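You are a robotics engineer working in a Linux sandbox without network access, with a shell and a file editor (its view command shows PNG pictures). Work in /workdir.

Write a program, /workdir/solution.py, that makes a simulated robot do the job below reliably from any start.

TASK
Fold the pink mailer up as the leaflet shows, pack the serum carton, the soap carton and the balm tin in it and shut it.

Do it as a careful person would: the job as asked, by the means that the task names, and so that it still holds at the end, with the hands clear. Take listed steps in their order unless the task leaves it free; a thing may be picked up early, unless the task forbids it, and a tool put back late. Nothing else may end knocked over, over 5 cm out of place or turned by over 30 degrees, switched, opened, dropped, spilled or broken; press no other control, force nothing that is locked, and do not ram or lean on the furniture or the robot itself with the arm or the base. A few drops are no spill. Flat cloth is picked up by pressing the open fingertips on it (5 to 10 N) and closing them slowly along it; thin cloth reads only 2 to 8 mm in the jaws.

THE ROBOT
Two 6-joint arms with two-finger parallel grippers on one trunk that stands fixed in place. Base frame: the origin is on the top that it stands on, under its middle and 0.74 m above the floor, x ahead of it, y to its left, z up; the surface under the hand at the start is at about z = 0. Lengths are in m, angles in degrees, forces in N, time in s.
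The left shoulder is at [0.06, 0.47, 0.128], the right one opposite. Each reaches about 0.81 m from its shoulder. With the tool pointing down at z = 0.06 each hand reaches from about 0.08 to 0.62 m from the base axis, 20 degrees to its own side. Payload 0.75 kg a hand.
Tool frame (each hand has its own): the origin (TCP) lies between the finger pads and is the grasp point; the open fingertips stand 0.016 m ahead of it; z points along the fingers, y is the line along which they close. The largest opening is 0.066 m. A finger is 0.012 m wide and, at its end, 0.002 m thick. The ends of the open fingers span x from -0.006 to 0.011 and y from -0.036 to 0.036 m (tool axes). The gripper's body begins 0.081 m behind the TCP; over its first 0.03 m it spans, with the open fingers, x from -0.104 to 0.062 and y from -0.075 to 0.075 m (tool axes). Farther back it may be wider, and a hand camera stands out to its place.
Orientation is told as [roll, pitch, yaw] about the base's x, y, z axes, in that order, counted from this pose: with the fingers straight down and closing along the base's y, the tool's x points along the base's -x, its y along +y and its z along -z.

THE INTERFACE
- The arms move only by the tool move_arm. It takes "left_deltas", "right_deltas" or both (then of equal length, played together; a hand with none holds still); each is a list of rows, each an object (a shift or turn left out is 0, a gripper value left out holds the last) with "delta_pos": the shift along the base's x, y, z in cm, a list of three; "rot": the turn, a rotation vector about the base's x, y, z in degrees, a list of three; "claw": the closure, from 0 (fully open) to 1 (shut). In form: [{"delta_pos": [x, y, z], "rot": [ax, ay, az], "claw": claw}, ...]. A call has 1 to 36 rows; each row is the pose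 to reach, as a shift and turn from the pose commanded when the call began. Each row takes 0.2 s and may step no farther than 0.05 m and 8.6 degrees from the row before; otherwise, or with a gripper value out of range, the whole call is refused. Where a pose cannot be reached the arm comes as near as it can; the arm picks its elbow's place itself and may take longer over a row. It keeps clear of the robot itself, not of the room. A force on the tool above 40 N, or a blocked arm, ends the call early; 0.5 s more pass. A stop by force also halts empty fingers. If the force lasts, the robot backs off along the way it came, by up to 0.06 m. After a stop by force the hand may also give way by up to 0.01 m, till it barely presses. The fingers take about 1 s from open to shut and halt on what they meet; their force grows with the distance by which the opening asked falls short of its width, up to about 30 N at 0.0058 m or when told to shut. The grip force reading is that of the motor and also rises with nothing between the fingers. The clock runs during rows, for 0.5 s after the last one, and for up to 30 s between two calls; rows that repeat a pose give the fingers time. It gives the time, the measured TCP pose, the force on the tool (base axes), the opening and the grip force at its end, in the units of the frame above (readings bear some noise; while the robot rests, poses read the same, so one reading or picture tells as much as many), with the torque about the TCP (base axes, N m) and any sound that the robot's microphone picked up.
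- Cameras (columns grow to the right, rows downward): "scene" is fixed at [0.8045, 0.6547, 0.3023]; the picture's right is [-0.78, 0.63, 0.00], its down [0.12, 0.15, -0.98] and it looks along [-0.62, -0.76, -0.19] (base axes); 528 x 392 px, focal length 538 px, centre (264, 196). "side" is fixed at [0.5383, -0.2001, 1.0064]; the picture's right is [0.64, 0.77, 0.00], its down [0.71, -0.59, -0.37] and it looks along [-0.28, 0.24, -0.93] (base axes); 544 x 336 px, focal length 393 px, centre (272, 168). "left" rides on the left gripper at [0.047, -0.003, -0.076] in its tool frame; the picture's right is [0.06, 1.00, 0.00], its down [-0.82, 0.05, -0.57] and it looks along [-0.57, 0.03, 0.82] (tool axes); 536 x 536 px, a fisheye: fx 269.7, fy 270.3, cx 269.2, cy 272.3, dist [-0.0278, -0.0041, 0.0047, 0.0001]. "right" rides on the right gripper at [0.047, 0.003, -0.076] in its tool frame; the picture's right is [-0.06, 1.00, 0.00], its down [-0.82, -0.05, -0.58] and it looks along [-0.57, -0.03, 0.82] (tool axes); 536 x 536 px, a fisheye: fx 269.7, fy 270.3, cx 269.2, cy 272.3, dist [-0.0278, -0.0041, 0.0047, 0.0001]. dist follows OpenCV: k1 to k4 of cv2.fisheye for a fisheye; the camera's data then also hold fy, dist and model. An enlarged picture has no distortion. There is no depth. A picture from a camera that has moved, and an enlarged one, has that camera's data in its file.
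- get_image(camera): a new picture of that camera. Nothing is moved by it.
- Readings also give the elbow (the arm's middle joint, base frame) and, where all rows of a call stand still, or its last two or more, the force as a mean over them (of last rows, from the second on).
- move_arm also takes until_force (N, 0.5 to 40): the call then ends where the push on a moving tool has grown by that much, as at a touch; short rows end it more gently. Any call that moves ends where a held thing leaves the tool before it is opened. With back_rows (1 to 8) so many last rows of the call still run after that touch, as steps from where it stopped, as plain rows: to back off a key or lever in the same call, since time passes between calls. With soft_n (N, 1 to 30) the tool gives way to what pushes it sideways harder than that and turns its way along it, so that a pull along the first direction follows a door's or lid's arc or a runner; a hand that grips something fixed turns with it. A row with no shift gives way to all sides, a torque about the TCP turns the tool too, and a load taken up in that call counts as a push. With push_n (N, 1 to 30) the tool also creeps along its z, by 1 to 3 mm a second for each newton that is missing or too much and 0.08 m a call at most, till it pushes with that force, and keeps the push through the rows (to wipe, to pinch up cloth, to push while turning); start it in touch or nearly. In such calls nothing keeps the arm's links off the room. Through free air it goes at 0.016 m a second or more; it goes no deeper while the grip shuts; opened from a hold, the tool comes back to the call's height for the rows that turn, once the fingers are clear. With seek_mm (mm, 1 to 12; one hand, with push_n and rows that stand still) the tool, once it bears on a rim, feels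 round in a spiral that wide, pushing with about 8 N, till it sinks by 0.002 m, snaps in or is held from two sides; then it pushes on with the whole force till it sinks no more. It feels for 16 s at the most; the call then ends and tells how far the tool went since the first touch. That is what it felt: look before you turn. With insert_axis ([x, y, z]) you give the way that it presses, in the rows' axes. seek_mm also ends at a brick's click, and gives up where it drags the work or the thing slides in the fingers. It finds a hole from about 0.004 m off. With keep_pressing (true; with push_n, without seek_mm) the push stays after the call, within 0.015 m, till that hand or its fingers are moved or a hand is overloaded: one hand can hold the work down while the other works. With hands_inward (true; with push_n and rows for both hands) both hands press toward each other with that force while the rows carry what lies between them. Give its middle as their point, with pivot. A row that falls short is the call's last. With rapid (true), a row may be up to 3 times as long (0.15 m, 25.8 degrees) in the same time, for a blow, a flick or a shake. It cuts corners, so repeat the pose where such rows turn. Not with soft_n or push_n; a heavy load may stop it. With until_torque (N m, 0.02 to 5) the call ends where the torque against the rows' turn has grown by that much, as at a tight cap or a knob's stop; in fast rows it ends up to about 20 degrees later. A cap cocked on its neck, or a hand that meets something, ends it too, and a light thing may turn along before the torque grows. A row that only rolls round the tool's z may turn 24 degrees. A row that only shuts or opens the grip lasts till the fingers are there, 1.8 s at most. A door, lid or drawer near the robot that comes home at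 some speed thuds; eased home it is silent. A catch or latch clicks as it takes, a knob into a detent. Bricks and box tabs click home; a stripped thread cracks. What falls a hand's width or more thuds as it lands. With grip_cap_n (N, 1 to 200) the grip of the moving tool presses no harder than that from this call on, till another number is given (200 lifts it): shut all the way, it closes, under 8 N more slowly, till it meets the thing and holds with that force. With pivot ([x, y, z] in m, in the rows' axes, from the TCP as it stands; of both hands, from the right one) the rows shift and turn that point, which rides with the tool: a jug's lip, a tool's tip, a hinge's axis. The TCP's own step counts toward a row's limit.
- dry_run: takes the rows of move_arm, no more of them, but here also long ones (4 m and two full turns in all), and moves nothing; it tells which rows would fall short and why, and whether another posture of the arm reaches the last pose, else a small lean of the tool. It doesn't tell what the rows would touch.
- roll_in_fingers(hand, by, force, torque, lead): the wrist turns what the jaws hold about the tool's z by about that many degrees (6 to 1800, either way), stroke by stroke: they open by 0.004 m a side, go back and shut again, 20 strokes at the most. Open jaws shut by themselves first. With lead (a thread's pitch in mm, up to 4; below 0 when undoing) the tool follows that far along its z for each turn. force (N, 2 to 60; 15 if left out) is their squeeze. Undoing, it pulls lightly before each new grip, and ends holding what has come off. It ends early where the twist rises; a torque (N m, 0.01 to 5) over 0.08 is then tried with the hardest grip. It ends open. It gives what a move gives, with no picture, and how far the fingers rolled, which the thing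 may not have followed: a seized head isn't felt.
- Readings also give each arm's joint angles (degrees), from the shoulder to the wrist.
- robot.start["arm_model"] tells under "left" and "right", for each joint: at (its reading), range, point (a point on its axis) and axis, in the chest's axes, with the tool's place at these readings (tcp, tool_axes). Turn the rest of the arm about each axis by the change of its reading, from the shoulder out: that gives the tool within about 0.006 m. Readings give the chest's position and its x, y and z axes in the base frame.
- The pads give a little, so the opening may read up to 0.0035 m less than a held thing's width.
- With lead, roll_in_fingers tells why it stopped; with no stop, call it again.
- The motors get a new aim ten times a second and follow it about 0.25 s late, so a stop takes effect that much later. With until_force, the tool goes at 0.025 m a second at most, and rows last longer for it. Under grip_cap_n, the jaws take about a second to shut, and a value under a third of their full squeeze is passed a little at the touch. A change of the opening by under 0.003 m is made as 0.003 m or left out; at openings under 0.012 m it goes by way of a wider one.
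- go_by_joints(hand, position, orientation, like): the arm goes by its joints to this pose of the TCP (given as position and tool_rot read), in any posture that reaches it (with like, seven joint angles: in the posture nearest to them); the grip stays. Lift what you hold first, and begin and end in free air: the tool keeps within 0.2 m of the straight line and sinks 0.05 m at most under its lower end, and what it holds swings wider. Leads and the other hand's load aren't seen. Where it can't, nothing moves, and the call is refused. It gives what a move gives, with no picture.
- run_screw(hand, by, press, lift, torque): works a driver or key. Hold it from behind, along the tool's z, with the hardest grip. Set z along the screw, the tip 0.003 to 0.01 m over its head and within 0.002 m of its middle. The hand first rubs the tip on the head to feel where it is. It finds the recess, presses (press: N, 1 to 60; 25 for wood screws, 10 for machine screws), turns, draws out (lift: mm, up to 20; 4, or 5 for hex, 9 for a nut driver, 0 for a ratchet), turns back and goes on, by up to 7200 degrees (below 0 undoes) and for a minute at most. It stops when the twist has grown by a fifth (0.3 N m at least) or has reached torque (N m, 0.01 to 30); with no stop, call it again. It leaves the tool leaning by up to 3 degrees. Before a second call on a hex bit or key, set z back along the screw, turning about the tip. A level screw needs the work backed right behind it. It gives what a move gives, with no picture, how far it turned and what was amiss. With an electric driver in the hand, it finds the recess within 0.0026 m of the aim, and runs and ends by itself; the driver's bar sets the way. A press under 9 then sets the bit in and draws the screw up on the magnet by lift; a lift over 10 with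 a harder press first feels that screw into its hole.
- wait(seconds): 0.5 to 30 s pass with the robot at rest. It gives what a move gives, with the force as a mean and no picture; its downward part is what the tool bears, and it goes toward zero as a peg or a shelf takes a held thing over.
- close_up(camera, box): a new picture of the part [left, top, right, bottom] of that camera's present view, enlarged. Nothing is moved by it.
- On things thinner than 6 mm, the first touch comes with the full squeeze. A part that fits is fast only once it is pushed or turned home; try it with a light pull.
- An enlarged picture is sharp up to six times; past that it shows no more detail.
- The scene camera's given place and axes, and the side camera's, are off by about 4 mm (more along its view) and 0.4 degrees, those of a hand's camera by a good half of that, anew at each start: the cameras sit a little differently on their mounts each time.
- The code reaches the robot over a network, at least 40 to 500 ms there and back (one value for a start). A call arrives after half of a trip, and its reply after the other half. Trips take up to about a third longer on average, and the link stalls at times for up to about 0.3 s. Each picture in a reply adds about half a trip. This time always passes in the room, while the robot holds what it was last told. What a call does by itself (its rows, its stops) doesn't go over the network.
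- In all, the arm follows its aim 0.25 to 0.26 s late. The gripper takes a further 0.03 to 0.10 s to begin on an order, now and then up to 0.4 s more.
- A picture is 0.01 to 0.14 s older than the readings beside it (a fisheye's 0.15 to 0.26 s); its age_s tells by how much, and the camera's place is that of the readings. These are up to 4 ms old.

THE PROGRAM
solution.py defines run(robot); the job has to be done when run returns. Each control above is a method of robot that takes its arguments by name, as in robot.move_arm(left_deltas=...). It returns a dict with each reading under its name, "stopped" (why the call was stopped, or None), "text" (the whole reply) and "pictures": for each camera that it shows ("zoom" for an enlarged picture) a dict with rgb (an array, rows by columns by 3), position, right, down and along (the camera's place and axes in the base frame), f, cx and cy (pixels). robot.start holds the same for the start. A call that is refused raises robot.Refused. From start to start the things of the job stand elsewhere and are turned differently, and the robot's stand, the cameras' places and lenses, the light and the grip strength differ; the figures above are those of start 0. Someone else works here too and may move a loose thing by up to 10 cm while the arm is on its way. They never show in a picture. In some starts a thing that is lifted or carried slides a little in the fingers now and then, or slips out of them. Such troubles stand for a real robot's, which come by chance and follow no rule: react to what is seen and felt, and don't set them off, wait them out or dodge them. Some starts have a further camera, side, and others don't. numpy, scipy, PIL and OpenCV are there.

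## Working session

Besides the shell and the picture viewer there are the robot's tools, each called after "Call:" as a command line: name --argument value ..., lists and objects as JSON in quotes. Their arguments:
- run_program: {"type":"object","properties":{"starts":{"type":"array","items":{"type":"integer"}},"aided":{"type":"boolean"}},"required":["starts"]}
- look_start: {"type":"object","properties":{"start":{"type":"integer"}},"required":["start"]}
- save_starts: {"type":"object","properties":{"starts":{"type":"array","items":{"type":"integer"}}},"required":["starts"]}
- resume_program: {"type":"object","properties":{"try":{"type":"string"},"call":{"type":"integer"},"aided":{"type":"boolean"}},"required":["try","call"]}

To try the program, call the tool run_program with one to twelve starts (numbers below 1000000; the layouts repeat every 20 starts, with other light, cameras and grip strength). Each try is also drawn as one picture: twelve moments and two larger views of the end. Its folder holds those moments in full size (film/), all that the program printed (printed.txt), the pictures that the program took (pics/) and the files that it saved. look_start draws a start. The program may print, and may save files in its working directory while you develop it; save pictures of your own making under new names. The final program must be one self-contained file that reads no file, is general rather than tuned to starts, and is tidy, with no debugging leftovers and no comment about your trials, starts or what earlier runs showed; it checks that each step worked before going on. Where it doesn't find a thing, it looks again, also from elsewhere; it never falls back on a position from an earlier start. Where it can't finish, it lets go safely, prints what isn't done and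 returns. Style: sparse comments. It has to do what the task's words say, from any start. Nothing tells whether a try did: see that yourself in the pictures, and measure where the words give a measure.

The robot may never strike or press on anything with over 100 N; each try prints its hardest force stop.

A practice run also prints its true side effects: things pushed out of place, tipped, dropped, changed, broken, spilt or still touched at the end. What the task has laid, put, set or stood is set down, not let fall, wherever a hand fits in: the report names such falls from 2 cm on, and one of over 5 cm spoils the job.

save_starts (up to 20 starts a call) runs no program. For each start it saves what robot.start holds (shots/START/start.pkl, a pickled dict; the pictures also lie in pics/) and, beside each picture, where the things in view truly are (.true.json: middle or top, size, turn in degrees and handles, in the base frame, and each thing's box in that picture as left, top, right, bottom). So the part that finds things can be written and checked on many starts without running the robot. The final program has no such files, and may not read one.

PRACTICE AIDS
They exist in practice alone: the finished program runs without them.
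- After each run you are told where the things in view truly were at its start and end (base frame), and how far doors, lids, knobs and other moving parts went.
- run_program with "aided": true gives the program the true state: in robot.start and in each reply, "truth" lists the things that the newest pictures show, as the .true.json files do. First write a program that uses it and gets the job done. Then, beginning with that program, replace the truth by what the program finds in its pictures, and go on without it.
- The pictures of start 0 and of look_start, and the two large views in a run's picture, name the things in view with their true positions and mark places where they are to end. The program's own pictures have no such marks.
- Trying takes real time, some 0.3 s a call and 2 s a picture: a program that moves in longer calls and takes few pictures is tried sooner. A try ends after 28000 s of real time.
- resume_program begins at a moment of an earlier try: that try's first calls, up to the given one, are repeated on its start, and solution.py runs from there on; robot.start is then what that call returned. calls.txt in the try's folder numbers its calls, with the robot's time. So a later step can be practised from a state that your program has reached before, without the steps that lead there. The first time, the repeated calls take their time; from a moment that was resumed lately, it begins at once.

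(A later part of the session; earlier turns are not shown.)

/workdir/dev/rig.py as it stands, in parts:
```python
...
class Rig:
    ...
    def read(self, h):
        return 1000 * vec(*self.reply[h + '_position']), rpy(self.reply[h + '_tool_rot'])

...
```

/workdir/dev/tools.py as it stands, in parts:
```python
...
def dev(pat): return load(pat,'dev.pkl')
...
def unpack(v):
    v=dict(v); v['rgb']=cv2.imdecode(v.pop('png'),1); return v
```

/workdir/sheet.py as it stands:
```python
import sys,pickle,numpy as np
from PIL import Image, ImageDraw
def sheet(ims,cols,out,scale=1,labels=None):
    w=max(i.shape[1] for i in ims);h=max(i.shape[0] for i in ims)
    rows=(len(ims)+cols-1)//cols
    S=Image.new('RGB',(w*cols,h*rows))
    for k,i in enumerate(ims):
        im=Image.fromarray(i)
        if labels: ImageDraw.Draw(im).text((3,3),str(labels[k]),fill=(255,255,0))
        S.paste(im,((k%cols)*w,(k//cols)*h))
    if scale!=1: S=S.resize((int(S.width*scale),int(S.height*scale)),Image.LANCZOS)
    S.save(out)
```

```bash
cd /workdir/dev; cat plan.py devx.py
```

```text
# ---------------------------------------------------------------- the job

# name: (size, place in the box, the hand's forward lean and sideways tilt, the grip's offset along the item)
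ITEMS = {'balm tin': (vec(48, 48, 22), (22, -5), 0, 0, 0),
         'soap carton': (vec(68, 44, 22), (-19, 45), 19, 7, 0),
         'serum carton': (vec(96, 29, 29), (-2, -53), 15, -7, -8)}
AHEAD = vec(1, 0, 0)


def lookout(h, u=25): return Pose(vec(u, 165 * SIDE[h], 160), inward(h, 18))


class Job(Hands):
    def __init__(self, rig, place):
        super().__init__(rig, place)
        self.holding = None

    def see(self, h, *names):
        """Looks at the mailer from this hand's side, and takes its place and the named angles from that."""
        self.rise(h, 135)
        if np.linalg.norm(self.aim(h).at - lookout(h).at) > 12:
            self.travel(hold=2, **{h: [lookout(h)]})
        self.measure(h, names)

    def square(self):
        """Slides the mailer to where both hands reach all of it."""
        for _ in range(3):
            if (abs(self.place - FOLD_PLACE) < [7, 7, 2.5]).all():
                return
            self.holding = None
            for h in HANDS:
                self.rise(h, 135)
            if self.angles.get(('inner', 1), 0) < 8:
                for h in HANDS:
                    self.pin(h, Pose(vec(30, 132 * SIDE[h], 0), inward(h, 14), 0), 6, 90)
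                self.drag(HANDS, FOLD_PLACE)
                self.rise('left', 135)
            else:
                self.pin('right', Pose(vec(-10, -39, 0), inward('right', 10, 180), 0), 6, 135)
                self.drag(['right'], np.r_[FOLD_PLACE[:2], self.place[2]])
            self.see('right')

    def hold(self, h, u, v, axes):
        if self.holding != (h, u, v):
            near = self.aim(h).at[2] < 30
            self.rise(h, 22)
            self.pin(h, Pose(vec(u, v, 0), axes, 0), 24, 18 if near else 130)
            self.holding = h, u, v
            self.see(other(h))

    def lift_front(self):
        self.hold('left', -18, -22, ori(-35, 38, 90))
        self.lift('right', vec(59, -28, 0), AHEAD, 61.3, 64, 15)
        self.angles['front'] = 25
        self.see('right', 'front')

    def fold_front(self):
        self.hold('left', -18, -22, ori(-35, 38, 90))
        self.fold('right', vec(59, -22, 0), AHEAD, 61.3, ori(150, 45, 90), 0, 166, 9, 10)
        self.angles.update({'front': 96, ('front ear', 1): -45, ('front ear', -1): -45})
        self.see('right', 'front')

    def hold_beside(self, h, u):
        self.hold(other(h), u, *((45, ori(-65, 35, 90)) if h == 'right' else (-39, inward('right', 10, 180))))

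    def lift_back_ear(self, h):
        self.hold_beside(h, -84)
        self.lift(h, vec(-84, 94.5 * SIDE[h], 0), vec(0, SIDE[h], 0), 55.8, 62, 7)
        self.angles['back ear', SIDE[h]] = 25
        self.see(h, ('back ear', SIDE[h]))

    def fold_back_ear(self, h):
        self.hold_beside(h, -84)
        self.fold(h, vec(-84, 94.5 * SIDE[h], 0), vec(0, SIDE[h], 0), 55.8, inward(h, 32), 46, 173, 2)
        self.angles['back ear', SIDE[h]] = 92
        self.see(h, ('back ear', SIDE[h]))

    def fold_front_ear(self, h):
        self.hold_beside(h, -24)
        self.sweep_front_ear(h)
        self.crease_front_ear(h)
        self.angles.update({('front ear', SIDE[h]): 94, 'front': 88})
        self.see(h, ('front ear', SIDE[h]), 'front')

    def hold_for_side(self, h):
        if h == 'left':
            self.hold_beside(h, -24)
        else:
            self.hold_box()

    def hold_box(self):
        if self.holding != 'wall':
            self.take_side('left')
            self.holding = 'wall'
            self.see('right')

    def lift_side(self, h):
        s = SIDE[h]
        self.hold_for_side(h)
        self.lift(h, vec(0, 162.5 * s, 0), vec(0, s, 0), 62.7, 70, 9)
        self.angles['inner', s] = 23
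        self.see(h, ('inner', s))

    def crease_side(self, h):
        s = SIDE[h]
        self.hold_for_side(h)
        self.raise_side(h)
        self.crease_top(h)
        self.angles.update({('outer', s): 41, ('top', s): 56, ('inner', s): 24})
        self.see(h, ('outer', s), ('top', s), ('inner', s))

    def fold_back(self):
        self.holding = None
        self.see('right')
        self.crease_back_wall()
        self.angles['back'] = 35
        self.see('left', 'back')

    def hold_back_wall(self):
        if self.holding != 'back ear':
            self.see('left', 'back')
            self.raise_back_wall(self.angles['back'])
            self.holding, self.angles['back'] = 'back ear', 88
            self.see('left', 'back')
            if self.angles['back'] < 80:
                raise Stuck('the back wall does not stand')

    def close_side(self, h):
        s, heard = SIDE[h], self.rig.heard
        self.hold_back_wall() if h == 'left' else self.hold_box()
        self.roll_side(h)
        self.leave_side(h)
        self.angles.update({(name, s): 90 for name in ('outer', 'top', 'inner')})
        self.see(h, ('outer', s))
        if self.angles['outer', s] < 78:
            self.angles.update({('top', s): 52, ('inner', s): 62})
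            return
        for _ in range(3):
            self.seat_side(h)
            if self.rig.heard >= heard + 2:
                break
        if h == 'left':
            self.leave_back_ear()
            self.holding = None
        self.see('right', ('outer', s))

    def bring_box(self):
        self.hold_box()
        self.rig.travel(right=[Pose(vec(300, -300, 190), inward('right', 10))])
        self.drag(['left'], PACK_PLACE)
        self.let_side_go('left')
        self.holding = None
        self.see('left')

    def pack(self, name):
        rig, (size, (u, v), lean, tilt, off) = self.rig, ITEMS[name]
        grip = Pose(vec(off, 0, 9), ori(180, lean, 180), min(size[1] + 26, OPEN))
        gate = grip.within(vec(35, 170, 95), np.eye(3))
        at, yaw = self.find(name, None)
        self.rise('left', 160)
        rig.travel(hold=2, left=[grip.within(at + 90 * UP, Rz(yaw)).but(width=OPEN)])
        at, yaw = self.find(name, (at, yaw))
        take = grip.within(at, Rz(yaw))
        rig.go(step=15, left=[take.moved((size[2] + 10) * UP), take.moved((size[2] - 3) * UP)])
        rig.settle('left')
        rig.go(step=10, left=[take])
        rig.go(hold=5, left=[take.but(width=0)])
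        held = grip.but(width=0)
        put = held.within(vec(u, v, CARD + size[1] / 2 * abs(sin(tilt))), Rx(tilt))
        rig.go(step=15, left=[held.within(at + 80 * UP, Rz(yaw))])
        self.travel(left=[gate.but(width=0), put.moved(vec(10, 10, 85))])
        self.measure('left', ())
        self.go(step=15, left=[put.moved(70 * UP), put.moved(30 * UP)])
        rig.settle('left')
        self.go(step=6, left=[put.moved(-UP)])
        self.go(hold=3, left=[put.but(width=size[1] + 5)])
        self.go(step=15, left=[put.moved(by).but(width=size[1] + 5) for by in (60 * UP, vec(15, 15, 95))])
        self.see('left')

    def hold_tuck(self, h):
        if self.holding != ('tuck', h):
            self.take_tuck(h, self.angles.get('tuck', 0))
            self.holding = 'tuck', h
            self.go(**{h: [self.aim(h).but(push=-8 * UP)]})

    def fold_tuck(self):
        self.hold_tuck('left')
        self.crease_tuck('left')
        self.angles['tuck'] = 55
        self.see('right', 'tuck')

    def fold_wing(self, h):
        self.hold_tuck(other(h))
        if h == 'left':
            self.see(h)
        self.pinch_wing(h)
        self.leave_wing(h)
        self.angles['wing', SIDE[h]] = 96
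        self.see(h, ('wing', SIDE[h]))
        self.leave_tuck(other(h), self.angles['tuck'])
        self.holding = None
        self.see(other(h), 'tuck')

    def shut(self):
        self.shut_lid()
        self.angles.update(lid=90, tuck=90)
        self.see('right', 'lid')

    def stages(self):
        """In the leaflet's order: the action, its argument, and the crease that has to stand at so many degrees after it."""
        yield self.square, None, None, 0
        yield self.lift_front, None, 'front', 14
        yield self.fold_front, None, 'front', 86
        for h in ('right', 'left'):
            yield self.lift_back_ear, h, ('back ear', SIDE[h]), 14
            yield self.fold_back_ear, h, ('back ear', SIDE[h]), 82
            yield self.fold_front_ear, h, ('front ear', SIDE[h]), 82
        for h in HANDS:
            yield self.lift_side, h, ('inner', SIDE[h]), 14
            yield self.crease_side, h, ('top', SIDE[h]), 42
            if h == 'left':
                yield self.fold_back, None, 'back', 22
            yield self.close_side, h, ('outer', SIDE[h]), 78
        yield self.bring_box, None, None, 0
        for name in ITEMS:
            yield self.pack, name, None, 0
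        yield self.fold_tuck, None, 'tuck', 42
        for h in ('right', 'left'):
            yield self.fold_wing, h, ('wing', SIDE[h]), 88
        yield self.shut, None, 'lid', 85

    def let_go(self):
        """Opens both hands and draws them back the way their fingers point."""
        self.holding = None
        for h in HANDS:
            now = self.pose(h)
            if now.at[2] < 150:
                now = now.but(width=min(now.width + 16, OPEN))
                back = now.moved(-70 * now.axes[:, 2])
                self.go(hold=3, **{h: [now]})
                self.go(step=15, **{h: [back, back.moved(max(140 - back.at[2], 0) * UP)]})

    def do(self, action, argument, crease, least):
        for _ in range(4):
            try:
                action(*[argument] * bool(argument))
                if self.angles.get(crease, 0) >= least:
                    return
            except Stuck as trouble:
                print('Starting this step anew:', action.__name__, trouble)
                self.let_go()
                self.see('right', *[crease] * bool(crease))
                if crease and self.angles.get(crease, 0) >= least:
                    return
            if self.angles.get(('outer', 1), 0) < 78 and (abs(self.place - FOLD_PLACE) > [18, 18, 7]).any():
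                self.let_go()
                self.square()
        raise Stuck('it did not take')


# ---- dev only
import sys, traceback
np.set_printoptions(suppress=True,linewidth=200,precision=1)
SHORT={'front wall':'front','back wall':'back','lid':'lid'}
for _w,_s in (('left',-1),('right',1)):
    for _a,_b in (('front ear','front ear'),('back ear','back ear'),('outer wall','outer'),('wall top','top'),('inner wall','inner'),('lid wing','wing')): SHORT[_w+' '+_a]=(_b,_s)
def truth(r): return {t['name'].replace('pink mailer ',''):t for t in r.get('truth',[])}
def tangles(r): return {SHORT.get(k,'tuck' if 'tuck' in k or 'flap' in k else k):t['now'] for k,t in truth(r).items() if 'now' in t}
def sname(k): return k if isinstance(k,str) else ''.join(w[:2] for w in k[0].split())+'+-'[k[1]<0]
def tplace(T):
    c=np.array(T['pink mailer']['centre'])[:2]*1000; a=wrap(2*(T['pink mailer']['yaw']-90))/2
    loc={'front wall':(59,0),'back wall':(-59,0),'left outer wall':(0,-98),'right outer wall':(0,98)}
    A=np.array([(0,0)]+[loc[k] for k in loc if k in T]); B=np.array([c]+[np.array(T[k]['pivot'][:2])*1000 for k in loc if k in T])
    return least_squares(lambda x:np.r_[(A@Rz(x[2])[:2,:2].T+x[:2]-B).ravel(),(x[2]-a)*1.0],[*c,a]).x
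DRY=False
class D: chunk={}; log=[]; looks=[]; marks={}; job=None; gauge=np.zeros(3); known={}; rig=None
def packed(view):
    v={k:x for k,x in view.items() if k not in('pink','light','rgb')}; v['png']=cv2.imencode('.png',view['rgb'])[1]; return v
def _call(self,name,**args):
    reply=getattr(self.robot,name)(**args)
    if 'left_position' in reply: self.reply=reply
    self.heard+=reply['text'].count('click')
    D.known.update(truth(reply)); D.rig=self
    st=[(f.name,f.lineno) for f in traceback.extract_stack()[:-1] if f.filename.endswith('solution.py') and f.name not in('<lambda>','send','_chunked','go','travel','<module>','run')]
    D.log.append(dict(name=name,stack=st,args={k:(len(v) if 'deltas' in k else v) for k,v in args.items()},reply={k:v for k,v in reply.items() if k not in('pictures','arm_model')},
        aim={h:tuple(a.aim) for h,a in self.arms.items()},pose={h:tuple(self.pose(h)) for h in HANDS},low={h:a.low for h,a in self.arms.items()},place=None if D.job is None else D.job.place.copy()))
    return reply
Rig.call=_call
def state_of(job):
    return dict(t=job.rig.reply['t'],p=job.rig.reply['right_position'],arms={h:dict(vars(a),aim=tuple(a.aim),sent=tuple(a.sent)) for h,a in job.rig.arms.items()},calls=len(D.log)+D.base,gauge=D.gauge,known=dict(D.known),
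        job={k:pickle.loads(pickle.dumps(v)) for k,v in vars(job).items() if k!='rig'},fixed=job.rig.fixed)
def restore(robot,S):
    rig=Rig(robot); rig.fixed=S['fixed']
    for h,a in S['arms'].items():
        vars(rig.arms[h]).update(a)
        for k in ('aim','sent'): setattr(rig.arms[h],k,Pose(*a[k]))
    job=Job(rig,S['job']['place']); vars(job).update(S['job']); D.gauge=S['gauge']; D.known=dict(S['known']); D.base=S['calls']
    return job
def gather(job,h,tag,names=(),centre=None,half=150):
    rig=job.rig; views=[rig.look(h),rig.zoom('scene',placed(job.place)[0]+[0,0,50] if centre is None else centre,half)]
    if D.more:
        if 'side' in rig.fixed: views.append(rig.zoom('side',placed(job.place)[0]+[0,0,50] if centre is None else centre,half+70))
    D.looks.append(dict(tag=tag,call=len(D.log)+D.base,step=D.step,hand=h,names=names,views=[packed(v) for v in views],place=job.place.copy(),angles=dict(job.angles),truth=dict(D.known),fresh=truth(D.log[-1]['reply']),gauge=D.gauge,
        poses={k:tuple(rig.pose(k)) for k in HANDS}))
def t_measure(self,h,names):
    if DRY: return
    gather(self,h,'mailer',names)
    if 'pink mailer' not in truth(D.log[-1]['reply']): self.rig.look('scene')
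    self.place=tplace(truth(D.log[-1]['reply']))+D.gauge
    A=tangles({'truth':D.known.values()}); self.angles.update({k:A[k] for k in names if k in A})
def t_find(self,name,near):
    if not DRY:
        if near is None: self.rig.look('scene')
        else: gather(self,'left','item',(name,),near[0],110)
    t=D.known[name]; yaw=t['yaw']%180 if name!='balm tin' else 70
    return vec(*(1000*vec(*t['centre'][:2])+D.gauge[:2]),1000*t['foot_top_z'][0]),min(yaw,104)
_send=Rig.send
def _chunked(self,rows,**o):
    names=[f.name for f in traceback.extract_stack()]
    n=max([c for k,c in D.chunk.items() if k in names]+[0])
    if not n or DRY: return _send(self,rows,**o)
    for i in range(0,max(map(len,rows.values())),n): _send(self,{h:r[i:i+n] for h,r in rows.items()},**o)
Rig.send=_chunked
def dev_run(robot,first=None,last=None,aided=('measure','find'),more=True,chunk={}):
    D.chunk=chunk
    D.base=0; D.more=more; D.step='calibrate'; D.known.update(truth(robot.start)); job=None
    if 'measure' in aided: Job.measure=t_measure
    if 'find' in aided: Job.find=t_find
    try:
        if first: job=restore(robot,min(STATES,key=lambda S:abs(S.get('t',0)-robot.start['t'])+1000*abs(vec(*S.get('p',[0,0,0]))-robot.start['right_position']).sum()))
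        elif DRY: rig=Rig(robot); [rig.jump(h,PARK[h]) for h in HANDS]; job=Job(rig,vec(*D.dry_place))
        else:
            rig=Rig(robot); job=Job(rig,calibrate(rig))
            if aided: rig.look('scene'); D.gauge=job.place-tplace(truth(D.log[-1]['reply']))
        D.job=job
        S=list(job.stages()); names=[s[0].__name__+('_'+s[1].split()[0] if s[1] else '') for s in S]
        if first: vars(job).setdefault('holding',None)
        else: job.see('right')
        for name,stage in list(zip(names,S))[names.index(first) if first else 0:names.index(last)+1 if last else None]:
            D.step=name; D.marks[name]=state_of(job)
            if DRY: print('\n==',name,file=sys.stderr)
            job.do(*stage)
        print('DONE',D.step); D.marks['end']=state_of(job)
    except Stuck as e:
        print('STUCK in',D.step,e)
        if DRY: raise
    finally:
        if not DRY: pickle.dump(dict(log=D.log,looks=D.looks,marks=D.marks,base=D.base,gauge=D.gauge),open('dev.pkl','wb'))
```

```bash
cd /workdir/dev; cat tools.py sim.py h.py handmodel.py; cat ../tr; ls ../runs | tail -30; df -h /workdir | tail -1
```

```text
import sys,glob,json,os
from PIL import Image, ImageDraw
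_d=os.path.dirname(os.path.abspath(__file__))
for _f in open(_d+'/LIB').read().split(): exec(compile(open(_d+'/'+_f).read(),_f,'exec'))
sys.path.insert(0,_d+'/..')
from sheet import sheet
def rundir(pat): return sorted(glob.glob('/workdir/runs/'+pat))[-1]
def load(pat,f='log.pkl'): return pickle.load(open(rundir(pat)+'/'+f,'rb'))
def dense(P,step=4.):
    out=[]
    for a,b in zip(P,np.roll(P,-1,0)):
        n=max(1,int(np.linalg.norm(b-a)/step)); out+=[a+(b-a)*k/n for k in range(n)]
    return np.array(out)
def overlay(c,place,q={},scale=1,gain=1.0):
    im=cv2.resize(np.clip(c['rgb']*gain,0,255).astype(np.uint8),None,fx=scale,fy=scale,interpolation=cv2.INTER_CUBIC)
    F=frames(q,placed(place))
    for n,P in [(n,v[3]) for n,v in PANELS.items()]+[('floor',s) for s in SLOTS]:
        P=dense(P); X=F[n][0]+np.c_[P,np.full(len(P),CARD/2)]@F[n][1].T
        uv=project(c,X)*scale-0.5
        if np.abs(uv).max()<5000: cv2.polylines(im,[np.round(uv*16).astype(np.int32)],True,(0,255,0),1,cv2.LINE_AA,4)
    return im
class Fake:
    def __init__(s,start): s.start=start
def zooms(pat,cols=4,scale=.75,gain=1.5,kind='zoom',pick=None):
    fs=[f for f in sorted(glob.glob(rundir(pat)+'/pics/*'+kind+'.png')) if '/000_' not in f]
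    if pick is not None: fs=[fs[i] for i in pick]
    sheet([np.clip(np.array(Image.open(f))[...,:3]*gain,0,255).astype(np.uint8) for f in fs],min(cols,len(fs)),'/workdir/v/a.png',scale,[os.path.basename(f)[:-4] for f in fs])
def dev(pat): return load(pat,'dev.pkl')
def trace(pat,a=0,b=9999,hands=HANDS,only=None,full=False):
    d=dev(pat) if isinstance(pat,str) else pat; last={}; pl=None; n=len(d['log'])
    if a<0: a+=n+d['base']+1
    for i,e in enumerate(d['log'],d['base']+1):
        r=e['reply']; T=truth(r); st='/'.join(f for f,_ in e['stack'] if f not in('dev_run','_call','until','against','do','t_measure','gather','look','zoom'))
        show=a<=i<=b and (only is None or only in st)
        if 'pink mailer' in T: pl=tplace(T)+d['gauge']
        A=tangles(r); ch={k:v for k,v in A.items() if abs(v-last.get(k,0))>1.5}; last.update(ch)
        if e['name'] in('get_image','close_up'):
            if show and (ch or e['name']=='close_up' and e['args']['camera']=='scene'): print(i,'   see',pl,' '.join('%s=%.0f'%(sname(k),v) for k,v in ch.items()))
            continue
        if not show: continue
        out='%d %s:%d'%(i,st[-44:],e['stack'][-1][1] if e['stack'] else 0); p,R=placed(e['place'] if e['place'] is not None else [0,0,0])
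        for h in hands:
            if h+'_deltas' in e['args'] or full or r.get('stopped'):
                at=R.T@(e['pose'][h][0]-p); aim=R.T@(e['aim'][h][0]-p); f=R.T@vec(*r[h+'_wrist_force']); push=R.T@e['aim'][h][3]
                out+=' |%s %s d%s F%s P%s w%.1f'%(h[0].upper(),at.round().astype(int),(at-aim),f.round().astype(int),push.round().astype(int),1000*r[h+'_grip_width'])
        if pl is not None and e['place'] is not None and abs((pl-e['place'])*[1,1,2]).max()>2.5: out+=' M%s'%(pl-e['place'])
        if ch: out+=' '+' '.join('%s=%.0f'%(sname(k),v) for k,v in ch.items())
        if r.get('stopped'): out+=' STOP '+r['stopped'][:60]
        if 'click' in r['text']: out+=' CLICK%d'%r['text'].count('click')
        print(re.sub(r'\[ +','[',re.sub(' +',' ',out)))
def unpack(v):
    v=dict(v); v['rgb']=cv2.imdecode(v.pop('png'),1); return v
# offline dry run of solution.py against an ideal robot: catches exceptions, reach and hand-to-hand clearance
import sys,pickle,os,io,contextlib
os.makedirs('/tmp/dry',exist_ok=True); os.chdir('/tmp/dry')
exec(compile(open('/workdir/solution.py').read(),'/workdir/solution.py','exec'))
exec(open('/workdir/dev/handmodel.py').read())
start=pickle.load(open('/workdir/runs/023_start4/log.pkl','rb'))[0][2]; D.dry_place=eval(os.environ.get('PLACE','279,-128,4'))
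if 'STATES' in globals(): STATES=STATES[:1]; STATE=STATES[0]
OVER=True; WHERE=[]
class Ideal:
    class Refused(Exception): pass
    def __init__(s):
        s.plan={}; s.done=0; s.start=start; s.n=0; s.t=0; s.rig=None; s.key=None; s.tree=None
        s.cmd={h:(1000*vec(*start[h+'_position']),rpy(start[h+'_tool_rot'])) for h in HANDS}; s.w={h:66. for h in HANDS}
        if 'STATE' in globals():
            s.cmd={h:STATE['arms'][h]['sent'][:2] for h in HANDS}; s.w={h:STATE['arms'][h]['sent'][2] for h in HANDS}; s.start=s.reply()
    def reply(s):
        r=dict(start,t=s.t,stopped=None,text='')
        for h in HANDS:
            p,R=s.cmd[h]
            if s.rig:
                q=ik(h,p,R); a=s.rig.arms[h]; sag,band=droop(h,q,a.aim.push); p,R=fk(h,q+sag-a.way*band*.9-a.trim)
            r[h+'_position']=list(p/1000); r[h+'_tool_rot']=list(Rotation.from_matrix(R@DOWN).as_euler('xyz',degrees=True)); r[h+'_grip_width']=s.w[h]/1000
        return r
    def move_arm(s,left_deltas=None,right_deltas=None,**k):
        s.n+=1; base=dict(s.cmd); worst=(99,0); near={}; low={}; items={}
        job=JOB[0] if JOB else None; key=job and (tuple(job.angles.items()),tuple(job.place))
        if job and key!=s.key: s.key=key; X,s.names=panel_points(job.angles,job.place); s.tree=cKDTree(X) if len(X) else None
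        for i in range(len(left_deltas or right_deltas)):
            for h,d in (('left',left_deltas),('right',right_deltas)):
                if d: s.cmd[h]=(base[h][0]+10*vec(*d[i]['delta_pos']),rv(d[i]['rot'])@base[h][1]); s.w[h]=66*(1-d[i]['claw'])
            s.t+=.2
            true={}
            for h in HANDS:
                q=ik(h,*s.cmd[h]); a=s.rig.arms[h]; push=(s.plan[h][s.done+i].push if h in s.plan and s.done+i<len(s.plan[h]) else a.aim.push)
                true[h]=fk(h,q+droop(h,q,push)[0]+a.offset); true[h]=(true[h][0]-a.low*UP,true[h][1])
            worst=min(worst,(clearance({h:Pose(p+R@TIP,R,s.w[h]) for h,(p,R) in true.items()}),i))
            for h,(p,R) in true.items():
                P=hand_points(h,Pose(p+R@TIP,R,s.w[h])); body=((P-p-R@TIP)@R[:,2]<-70)
                m=(P[:,1]>138)&(P[:,0]>160)&(P[:,0]<385)
                if m.any() and 'pack' not in WHERE and D.step[:6] not in('fold_t','fold_w','shut'): items[h]=min(items.get(h,99),P[m,2].min())
                low[h]=min(low.get(h,99),P[body,2].min())
                if s.tree is not None and (left_deltas if h=='left' else right_deltas):
                    d,k=s.tree.query(P,distance_upper_bound=30); a=d.argmin()
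                    if d[a]<near.get(h,(5,))[0]: near[h]=(d[a],sname(s.names[k[a]]),i,(P[a]-p-R@TIP)@R)
        s.done+=i+1
        for h,v in near.items(): print('!',s.n,'/'.join(WHERE[-3:]),h,'%.0f from %s row %d at'%v[:3],v[3].round(),file=sys.stderr)
        for h,v in low.items():
            if v<8: print('!',s.n,'/'.join(WHERE[-3:]),h,'body at z %.0f'%v,file=sys.stderr)
        for h,v in items.items():
            if v<48: print('!',s.n,'/'.join(WHERE[-3:]),h,'over the items at z %.0f'%v,file=sys.stderr)
        s.t+=.5
        if worst[0]<15: print('!',s.n,'/'.join(WHERE[-3:]),'hands clear by %.0f at row %d'%worst,file=sys.stderr)
        return s.reply()
    def go_by_joints(s,hand,position,orientation): s.n+=1; s.cmd[hand]=(1000*vec(*position),rpy(orientation)); return s.reply()
    def wait(s,seconds): s.n+=1; s.t+=seconds; return s.reply()
    def get_image(s,camera): s.n+=1; return s.reply()
    def close_up(s,camera,box): s.n+=1; r=s.reply(); r['pictures']={'zoom':r['pictures'][camera]}; return r
_i=Rig.__init__
def _init(self,robot): _i(self,robot); robot.rig=self
Rig.__init__=_init
JOB=[]
_h=Hands.__init__
def _hinit(self,*a): _h(self,*a); JOB[:]=[self]
Hands.__init__=_hinit
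_g=Rig.go
def _go(self,step=25.,turn=6.,hold=0,lead=.9,**paths):
    self.robot.plan=divided(paths,{h:self.arms[h].aim for h in paths},step,turn); self.robot.done=0
    r=_g(self,step,turn,hold,lead,**paths); self.robot.plan={}; return r
Rig.go=_go
DRY=True
_c=Rig.call
def _cc(self,name,**a):
    WHERE[:]=[f.name for f in traceback.extract_stack() if f.filename.endswith('solution.py') and f.name not in('<lambda>','send','go','<module>','run','dev_run','until','against','do','_chunked')][1:]
    return _c(self,name,**a)
Rig.call=_cc
R=Ideal()
with contextlib.redirect_stdout(io.StringIO()): run(R)
print('\ndry ok',R.n,'calls',round(R.t),'s')
exec(open('/workdir/dev/tools.py').read().replace("os.path.abspath(__file__)","'/workdir/dev/tools.py'"))
exec(open('/workdir/dev/handmodel.py').read())
from scipy.spatial import cKDTree
def _box(x0,x1,y0,y1,z0,z1,st=8):
    g=[np.linspace(a,b,max(2,int(abs(b-a)/st)+1)) for a,b in ((x0,x1),(y0,y1),(z0,z1))]
    P=np.stack(np.meshgrid(*g,indexing='ij'),-1); m=np.ones(P.shape[:3],bool); m[1:-1,1:-1,1:-1]=False
    return P[m]
_BODY=np.r_[_box(-33,33,-75,75,-112,-88),_box(15,58,-11,11,-104,-80),_box(-125,-72,-25,25,-148,-97),_box(-72,-30,-15,15,-150,-125),_box(-32,32,-32,32,-245,-112,12)]
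def _finger(w):
    out=[]
    for z in np.arange(0,-89,-4.):
        x0,x1=-np.interp(-z,[0,58],[5,31]),np.interp(-z,[0,58],[5,24]); y0=w/2+np.interp(-z,[0,58],[0,5.5]); y1=w/2+np.interp(-z,[0,45],[2,24])
        out+=[(x,y*s,z) for x in np.linspace(x0,x1,4) for y in (y0,y1) for s in (1,-1)]
    return np.array(out)
def hand_points(h,pose,arm=True):
    P=pose.at+np.r_[_BODY,_finger(pose.width)]@pose.axes.T
    return P
def clearance(poses):
    if np.linalg.norm(poses['left'].at-poses['right'].at)>380: return 99
    return cKDTree(hand_points('left',poses['left'])).query(hand_points('right',poses['right']),distance_upper_bound=99)[0].min()

def panel_points(angles,place,least=8):
    F=frames(angles,placed(place)); out=[]; names=[]
    for n,v in PANELS.items():
        P=v[3]; g=np.stack(np.meshgrid(np.arange(P[:,0].min(),P[:,0].max()+.1,4),np.arange(P[:,1].min(),P[:,1].max()+.1,4)),-1).reshape(-1,2)
        g=np.array([p for p in g if cv2.pointPolygonTest(P.astype(np.float32),tuple(map(float,p)),True)>-.5]+list(P))
        X=F[n][0]+np.c_[g,np.full(len(g),1.5)]@F[n][1].T; X=X[X[:,2]>least]; out+=list(X); names+=[n]*len(X)
    return np.array(out).reshape(-1,3),names
#!/bin/bash
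python3 -c "
exec(open('/workdir/dev/h.py').read())
trace($1)"
054_start4
055_start4
056_start4
057_start4
058_start0
058_start1
058_start2
058_start3
058_start5
058_start6
059_start1
060_start5
061_start1
061_start10
061_start12
061_start3
061_start7
061_start8
062_start1
062_start12
062_start3
062_start7
062_start8
063_start1
063_start10
063_start12
063_start14
063_start16
063_start3
063_start7
/dev/vda        252G  3.8G   78G   5% /
```

```bash
cd /workdir; ls runs/063_start1; ls runs/063_start1/film; for s in 3 12 10; do echo == $s; ./tr "'063_start$s',0,9999,only='back_wall',full=False" | grep -v "settle\|rise\|land" | head -60; done
```

```text
calls.txt
dev.pkl
film
film.png
pics
printed.txt
solution.py
00_0s.png
01_47s.png
02_90s.png
03_150s.png
04_215s.png
05_302s.png
06_423s.png
07_582s.png
08_760s.png
09_921s.png
10_1039s.png
11_1166s.png
== 3
260 fold_back/crease_back_wall/take_back_ear:680 |R [-67 -94 91] d[-0.6 0.3 0.7] F[0 0 1] P[0 0 0] w23.8
261 fold_back/crease_back_wall/take_back_ear:681 |R [-67 -94 46] d[-0.6 0.2 0.4] F[0 0 1] P[0 0 0] w23.8
262 fold_back/crease_back_wall/take_back_ear:683 |R [-66 -96 45] d[-0.5 -1. -0.6] F[-1 -1 3] P[0 0 0] w2.0
263 fold_back/crease_back_wall:688 |R [-20 -97 20] d[-0.4 -2.4 -3.2] F[0 -1 9] P[0 0 -12] w2.0 baea-=90 back=72
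264 fold_back/crease_back_wall:689 |R [-38 -94 42] d[1. 0.5 0.3] F[1 2 0] P[0 0 0] w2.0 M[-2.7 0.3 0.2] back=38
265 fold_back/crease_back_wall:690 |R [-39 -96 42] d[0.9 -1.7 0.4] F[1 1 0] P[0 0 0] w24.0 M[-10.2 -1.1 0. ] back=30
270    see [ 261.2 -133.1    4.8] 
272 hold_back_wall/raise_back_wall/take_back_ear:681 |R [-69 -94 45] d[1. 0.3 1. ] F[0 1 -1] P[0 0 0] w24.0
274 hold_back_wall/raise_back_wall/take_back_ear:683 |R [-72 -94 44] d[-1.5 0.1 -0.3] F[0 2 2] P[0 0 0] w2.0 M[3.8 -0.4 -1.5]
275 close_side/hold_back_wall/raise_back_wall:694 |R [-22 -96 32] d[4.5 -1.4 1. ] F[4 0 15] P[0 0 -10] w2.0 M[5.1 0.1 -0.2] back=71
277    see [ 266.3 -133.     4.6] 
324 close_side/hold_back_wall/see:878 |L [27 164 160] d[1.8 -1.4 -0.1] F[2 -3 0] P[0 0 0] w66.0
326    see [ 277.9 -128.3   11.7] 
328 hold_back_wall/raise_back_wall/take_back_ear:680 |R [-71 -95 90] d[0.8 -0.8 1.8] F[0 0 2] P[0 0 0] w23.6 M[3.3 0.5 -0.1]
329 hold_back_wall/raise_back_wall/take_back_ear:681 |R [-72 -95 43] d[0.1 -0.3 -0.2] F[0 0 1] P[0 0 0] w23.6 M[3.3 0.5 -0.1]
330 hold_back_wall/raise_back_wall/take_back_ear:683 |R [-72 -96 43] d[-0.5 -1.2 -0.7] F[0 1 1] P[0 0 0] w2.0 M[4.3 -0.5 -0.1]
331 close_side/hold_back_wall/raise_back_wall:694 |R [-20 -97 34] d[6.5 -2.3 3. ] F[5 0 16] P[0 0 -10] w2.0 M[9.7 0.1 -0.6] back=71
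333    see [ 287.6 -128.1   11.1] 
380    see [ 285.9 -126.1   14.8] 
382 hold_back_wall/raise_back_wall/take_back_ear:680 |R [-70 -94 91] d[0.8 0.8 2. ] F[0 1 2] P[0 0 0] w24.1
383 hold_back_wall/raise_back_wall/take_back_ear:681 |R [-71 -93 45] d[0. 1.2 1.2] F[0 1 1] P[0 0 0] w24.1
387 hold_back_wall/raise_back_wall/take_back_ear:683 |R [-71 -93 45] d[0. 1.1 0.9] F[0 1 0] P[0 0 0] w2.0
388 close_side/hold_back_wall/raise_back_wall:694 |R [-27 -94 31] d[-0.1 0.4 0.4] F[-1 -1 11] P[0 0 -10] w2.0 back=92
390    see [ 285.7 -124.8   15. ] 
440 close_side/hold_back_wall/see:878 |L [27 166 160] d[1.7 1. 0.1] F[-1 3 -2] P[0 0 0] w64.9
442    see [ 278.9 -129.1   15.6] 
444 hold_back_wall/raise_back_wall/take_back_ear:680 |R [-61 -95 92] d[0.8 -0.2 1.7] F[0 0 1] P[0 0 0] w23.8
445 hold_back_wall/raise_back_wall/take_back_ear:681 |R [-61 -94 46] d[0.4 0. 0.9] F[0 0 2] P[0 0 0] w23.8
449 hold_back_wall/raise_back_wall/take_back_ear:683 |R [-62 -95 45] d[-0.6 -0.9 -0.1] F[0 1 0] P[0 0 0] w2.0
450 close_side/hold_back_wall/raise_back_wall:694 |R [-28 -96 31] d[-1.3 -1.2 -0.1] F[-3 -2 14] P[0 0 -10] w2.0 back=92
452    see [ 279.  -129.6   15.5] 
== 12
274 fold_back/crease_back_wall/take_back_ear:680 |R [-67 -95 91] d[-0.8 -0.8 0. ] F[1 1 0] P[0 0 0] w24.6
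275 fold_back/crease_back_wall/take_back_ear:681 |R [-67 -94 45] d[-1. 0.1 -0.2] F[0 0 1] P[0 0 0] w24.6
279 fold_back/crease_back_wall/take_back_ear:683 |R [-65 -94 47] d[1.2 0.9 1.7] F[0 0 1] P[0 0 0] w1.9 baea-=90
280 fold_back/crease_back_wall:688 |R [-18 -95 21] d[1.7 -0.4 -2.3] F[1 1 9] P[0 0 -12] w1.9 baea-=88 back=70
281 fold_back/crease_back_wall:689 |R [-38 -95 41] d[1.1 -0.9 -0.1] F[1 2 0] P[0 0 0] w1.9 M[-4.7 -1.1 0.2] back=38
282 fold_back/crease_back_wall:690 |R [-39 -95 42] d[0.8 -0.7 0.7] F[1 1 0] P[0 0 0] w23.7 M[-13.8 -2. 0.3] back=30
286 close_side/hold_back_wall/see:878 |L [25 164 160] d[0. -1.2 -0. ] F[2 -3 1] P[0 0 0] w65.9
288    see [ 260.9 -132.5    4.6] 
290 hold_back_wall/raise_back_wall/take_back_ear:681 |R [-68 -96 44] d[2.2 -1.5 -0.2] F[0 2 0] P[0 0 0] w23.7
294 hold_back_wall/raise_back_wall/take_back_ear:683 |R [-69 -95 44] d[1.4 -0.9 0.3] F[0 0 0] P[0 0 0] w1.9
295 close_side/hold_back_wall/raise_back_wall:694 |R [-19 -95 34] d[7.9 -0.9 2.8] F[5 -1 18] P[0 0 -10] w1.9 M[7.9 -0.1 0.6] back=68
297    see [ 268.9 -132.6    5.1] 
344    see [ 277.3 -128.8   10.4] 
346 hold_back_wall/raise_back_wall/take_back_ear:680 |R [-72 -94 89] d[-0.2 0.4 0.8] F[1 0 1] P[0 0 0] w24.0 M[3.3 0.6 0. ]
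347 hold_back_wall/raise_back_wall/take_back_ear:681 |R [-73 -94 44] d[-1. 0.6 0.4] F[-1 0 0] P[0 0 0] w24.0 M[4.6 0.2 -1.2]
349 hold_back_wall/raise_back_wall/take_back_ear:683 |R [-72 -94 43] d[0.6 0.1 -0.1] F[0 1 3] P[0 0 0] w1.9 M[3.3 0.6 0. ]
350 close_side/hold_back_wall/raise_back_wall:694 |R [-19 -95 35] d[7.7 -0.9 4.2] F[6 1 20] P[0 0 -10] w1.9 M[9.6 1.2 -0. ] back=68
352    see [ 286.9 -127.6   10.4] 
400    see [ 280.6 -128.9   14.8] 
402 hold_back_wall/raise_back_wall/take_back_ear:680 |R [-72 -93 90] d[-0.1 1.1 1.1] F[1 0 0] P[0 0 0] w24.3
403 hold_back_wall/raise_back_wall/take_back_ear:681 |R [-73 -95 44] d[-1.5 -0. 0.4] F[-1 0 0] P[0 0 0] w24.3
407 hold_back_wall/raise_back_wall/take_back_ear:683 |R [-73 -94 43] d[-1.4 0.2 -0.6] F[2 1 1] P[0 0 0] w1.9
408 close_side/hold_back_wall/raise_back_wall:694 |R [-27 -94 32] d[-0.8 0.5 0.7] F[-4 0 15] P[0 0 -10] w1.9 back=92
410    see [ 279.9 -128.6   15.3] 
461 close_side/hold_back_wall/see:878 |L [26 166 160] d[0.7 1.1 0.2] F[-1 3 -1] P[0 0 0] w65.6
463    see [ 279.9 -128.5   17. ] 
465 hold_back_wall/raise_back_wall/take_back_ear:680 |R [-62 -94 92] d[-0.5 0. 1.6] F[1 -1 1] P[0 0 0] w24.0
466 hold_back_wall/raise_back_wall/take_back_ear:681 |R [-61 -94 47] d[-0.1 0.7 1.5] F[0 1 1] P[0 0 0] w24.0
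470 hold_back_wall/raise_back_wall/take_back_ear:683 |R [-62 -95 45] d[-0.7 -0.1 -0.4] F[1 1 -1] P[0 0 0] w1.9 baea-=90
471 close_side/hold_back_wall/raise_back_wall:694 |R [-28 -95 31] d[-1.4 -0.3 -0.1] F[-3 -1 13] P[0 0 -10] w1.9 back=92
473    see [ 278.5 -129.6   17.3] 
== 10
268 fold_back/crease_back_wall/take_back_ear:680 |R [-66 -94 90] d[0.3 0.2 -0.2] F[0 1 1] P[0 0 0] w23.8
269 fold_back/crease_back_wall/take_back_ear:681 |R [-66 -95 45] d[0.1 -0.1 -0.7] F[0 0 1] P[0 0 0] w23.8
270 fold_back/crease_back_wall/take_back_ear:683 |R [-66 -94 44] d[0.2 0.3 -1.9] F[-1 0 1] P[0 0 0] w2.2 baea-=90
271 fold_back/crease_back_wall:688 |R [-21 -95 20] d[-0.9 -1. -3.4] F[-1 -1 12] P[0 0 -12] w2.2 back=72
272 fold_back/crease_back_wall:689 |R [-40 -94 41] d[-0.3 0.6 -0.9] F[1 2 -1] P[0 0 0] w2.2 M[-5. 0.7 0.4] back=39
273 fold_back/crease_back_wall:690 |R [-40 -95 41] d[-0.2 -0.1 -0.8] F[1 2 0] P[0 0 0] w24.1 M[-13.6 -0.3 0.1] back=30
277 close_side/hold_back_wall/see:878 |L [26 164 158] d[1.2 -0.6 -1.6] F[2 -2 0] P[0 0 0] w65.9
279    see [ 265.2 -128.6    2.8] 
281 hold_back_wall/raise_back_wall/take_back_ear:681 |R [-69 -95 43] d[0.9 -0.2 -0.4] F[0 2 0] P[0 0 0] w24.1
285 hold_back_wall/raise_back_wall/take_back_ear:683 |R [-69 -95 43] d[0.8 -1. -1.1] F[-1 0 2] P[0 0 0] w2.2
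286 close_side/hold_back_wall/raise_back_wall:694 |R [-18 -96 33] d[8.2 -1.6 2.2] F[6 -1 18] P[0 0 -10] w2.2 M[9.5 -0.2 0. ] back=68
288    see [ 274.7 -128.8    2.8] 
297    see [ 285.5 -124.6    7.8] 
299 hold_back_wall/raise_back_wall/take_back_ear:680 |R [-73 -94 88] d[0.5 0.1 0. ] F[0 0 1] P[0 0 0] w24.1 M[2.7 0.4 0. ]
300 hold_back_wall/raise_back_wall/take_back_ear:681 |R [-74 -93 43] d[-0.9 1. 0.1] F[0 1 2] P[0 0 0] w24.1 M[2.7 0.4 0. ]
302 hold_back_wall/raise_back_wall/take_back_ear:683 |R [-72 -95 43] d[1.6 -0.9 -0. ] F[0 0 1] P[0 0 0] w2.2 M[3.2 0.2 0.2]
303 close_side/hold_back_wall/raise_back_wall:694 |R [-19 -97 33] d[7.8 -2.4 2. ] F[5 0 16] P[0 0 -10] w2.2 M[7.3 0.3 0.1] baea-=89 back=72
305    see [ 292.8 -124.3    7.9] 
353    see [ 279.1 -128.9   11.2] 
355 hold_back_wall/raise_back_wall/take_back_ear:680 |R [-71 -95 90] d[-0.8 -0.2 0.8] F[1 0 1] P[0 0 0] w24.5
356 hold_back_wall/raise_back_wall/take_back_ear:681 |R [-71 -95 45] d[-0.6 -0.8 0.8] F[0 1 1] P[0 0 0] w24.5
360 hold_back_wall/raise_back_wall/take_back_ear:683 |R [-71 -96 44] d[-1.1 -1. -0.2] F[1 1 0] P[0 0 0] w2.2
361 close_side/hold_back_wall/raise_back_wall:694 |R [-27 -96 31] d[-0.4 -1.2 0.6] F[-3 -3 15] P[0 0 -10] w2.2 back=92
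363    see [ 279.8 -129.5   10.8] 
```

```bash
cd /workdir; cat > /tmp/a.py <<'E'
exec(open('/workdir/dev/h.py').read())
d=dev('063_start12')
ims=[];labs=[]
for L in d['looks']:
    if L['call'] in range(295,300) or L['call'] in range(408,412):
        print(L['call'],L['step'],[v['name'] for v in L['views']])
        for v in L['views']:
            v=unpack(v); ims.append(np.clip(v['rgb']*1.3,0,255).astype(np.uint8)); labs.append(str(L['call'])+v['name'])
sheet(ims,len(ims)//2,'/workdir/v/a.png',1.0,labs)
E
python3 /tmp/a.py; cat sheet.py
```

```text
298 close_side_left ['left', 'scene', 'side']
411 close_side_left ['left', 'scene', 'side']
import sys,pickle,numpy as np
from PIL import Image, ImageDraw
def sheet(ims,cols,out,scale=1,labels=None):
    w=max(i.shape[1] for i in ims);h=max(i.shape[0] for i in ims)
    rows=(len(ims)+cols-1)//cols
    S=Image.new('RGB',(w*cols,h*rows))
    for k,i in enumerate(ims):
        im=Image.fromarray(i)
        if labels: ImageDraw.Draw(im).text((3,3),str(labels[k]),fill=(255,255,0))
        S.paste(im,((k%cols)*w,(k//cols)*h))
    if scale!=1: S=S.resize((int(S.width*scale),int(S.height*scale)),Image.LANCZOS)
    S.save(out)
```

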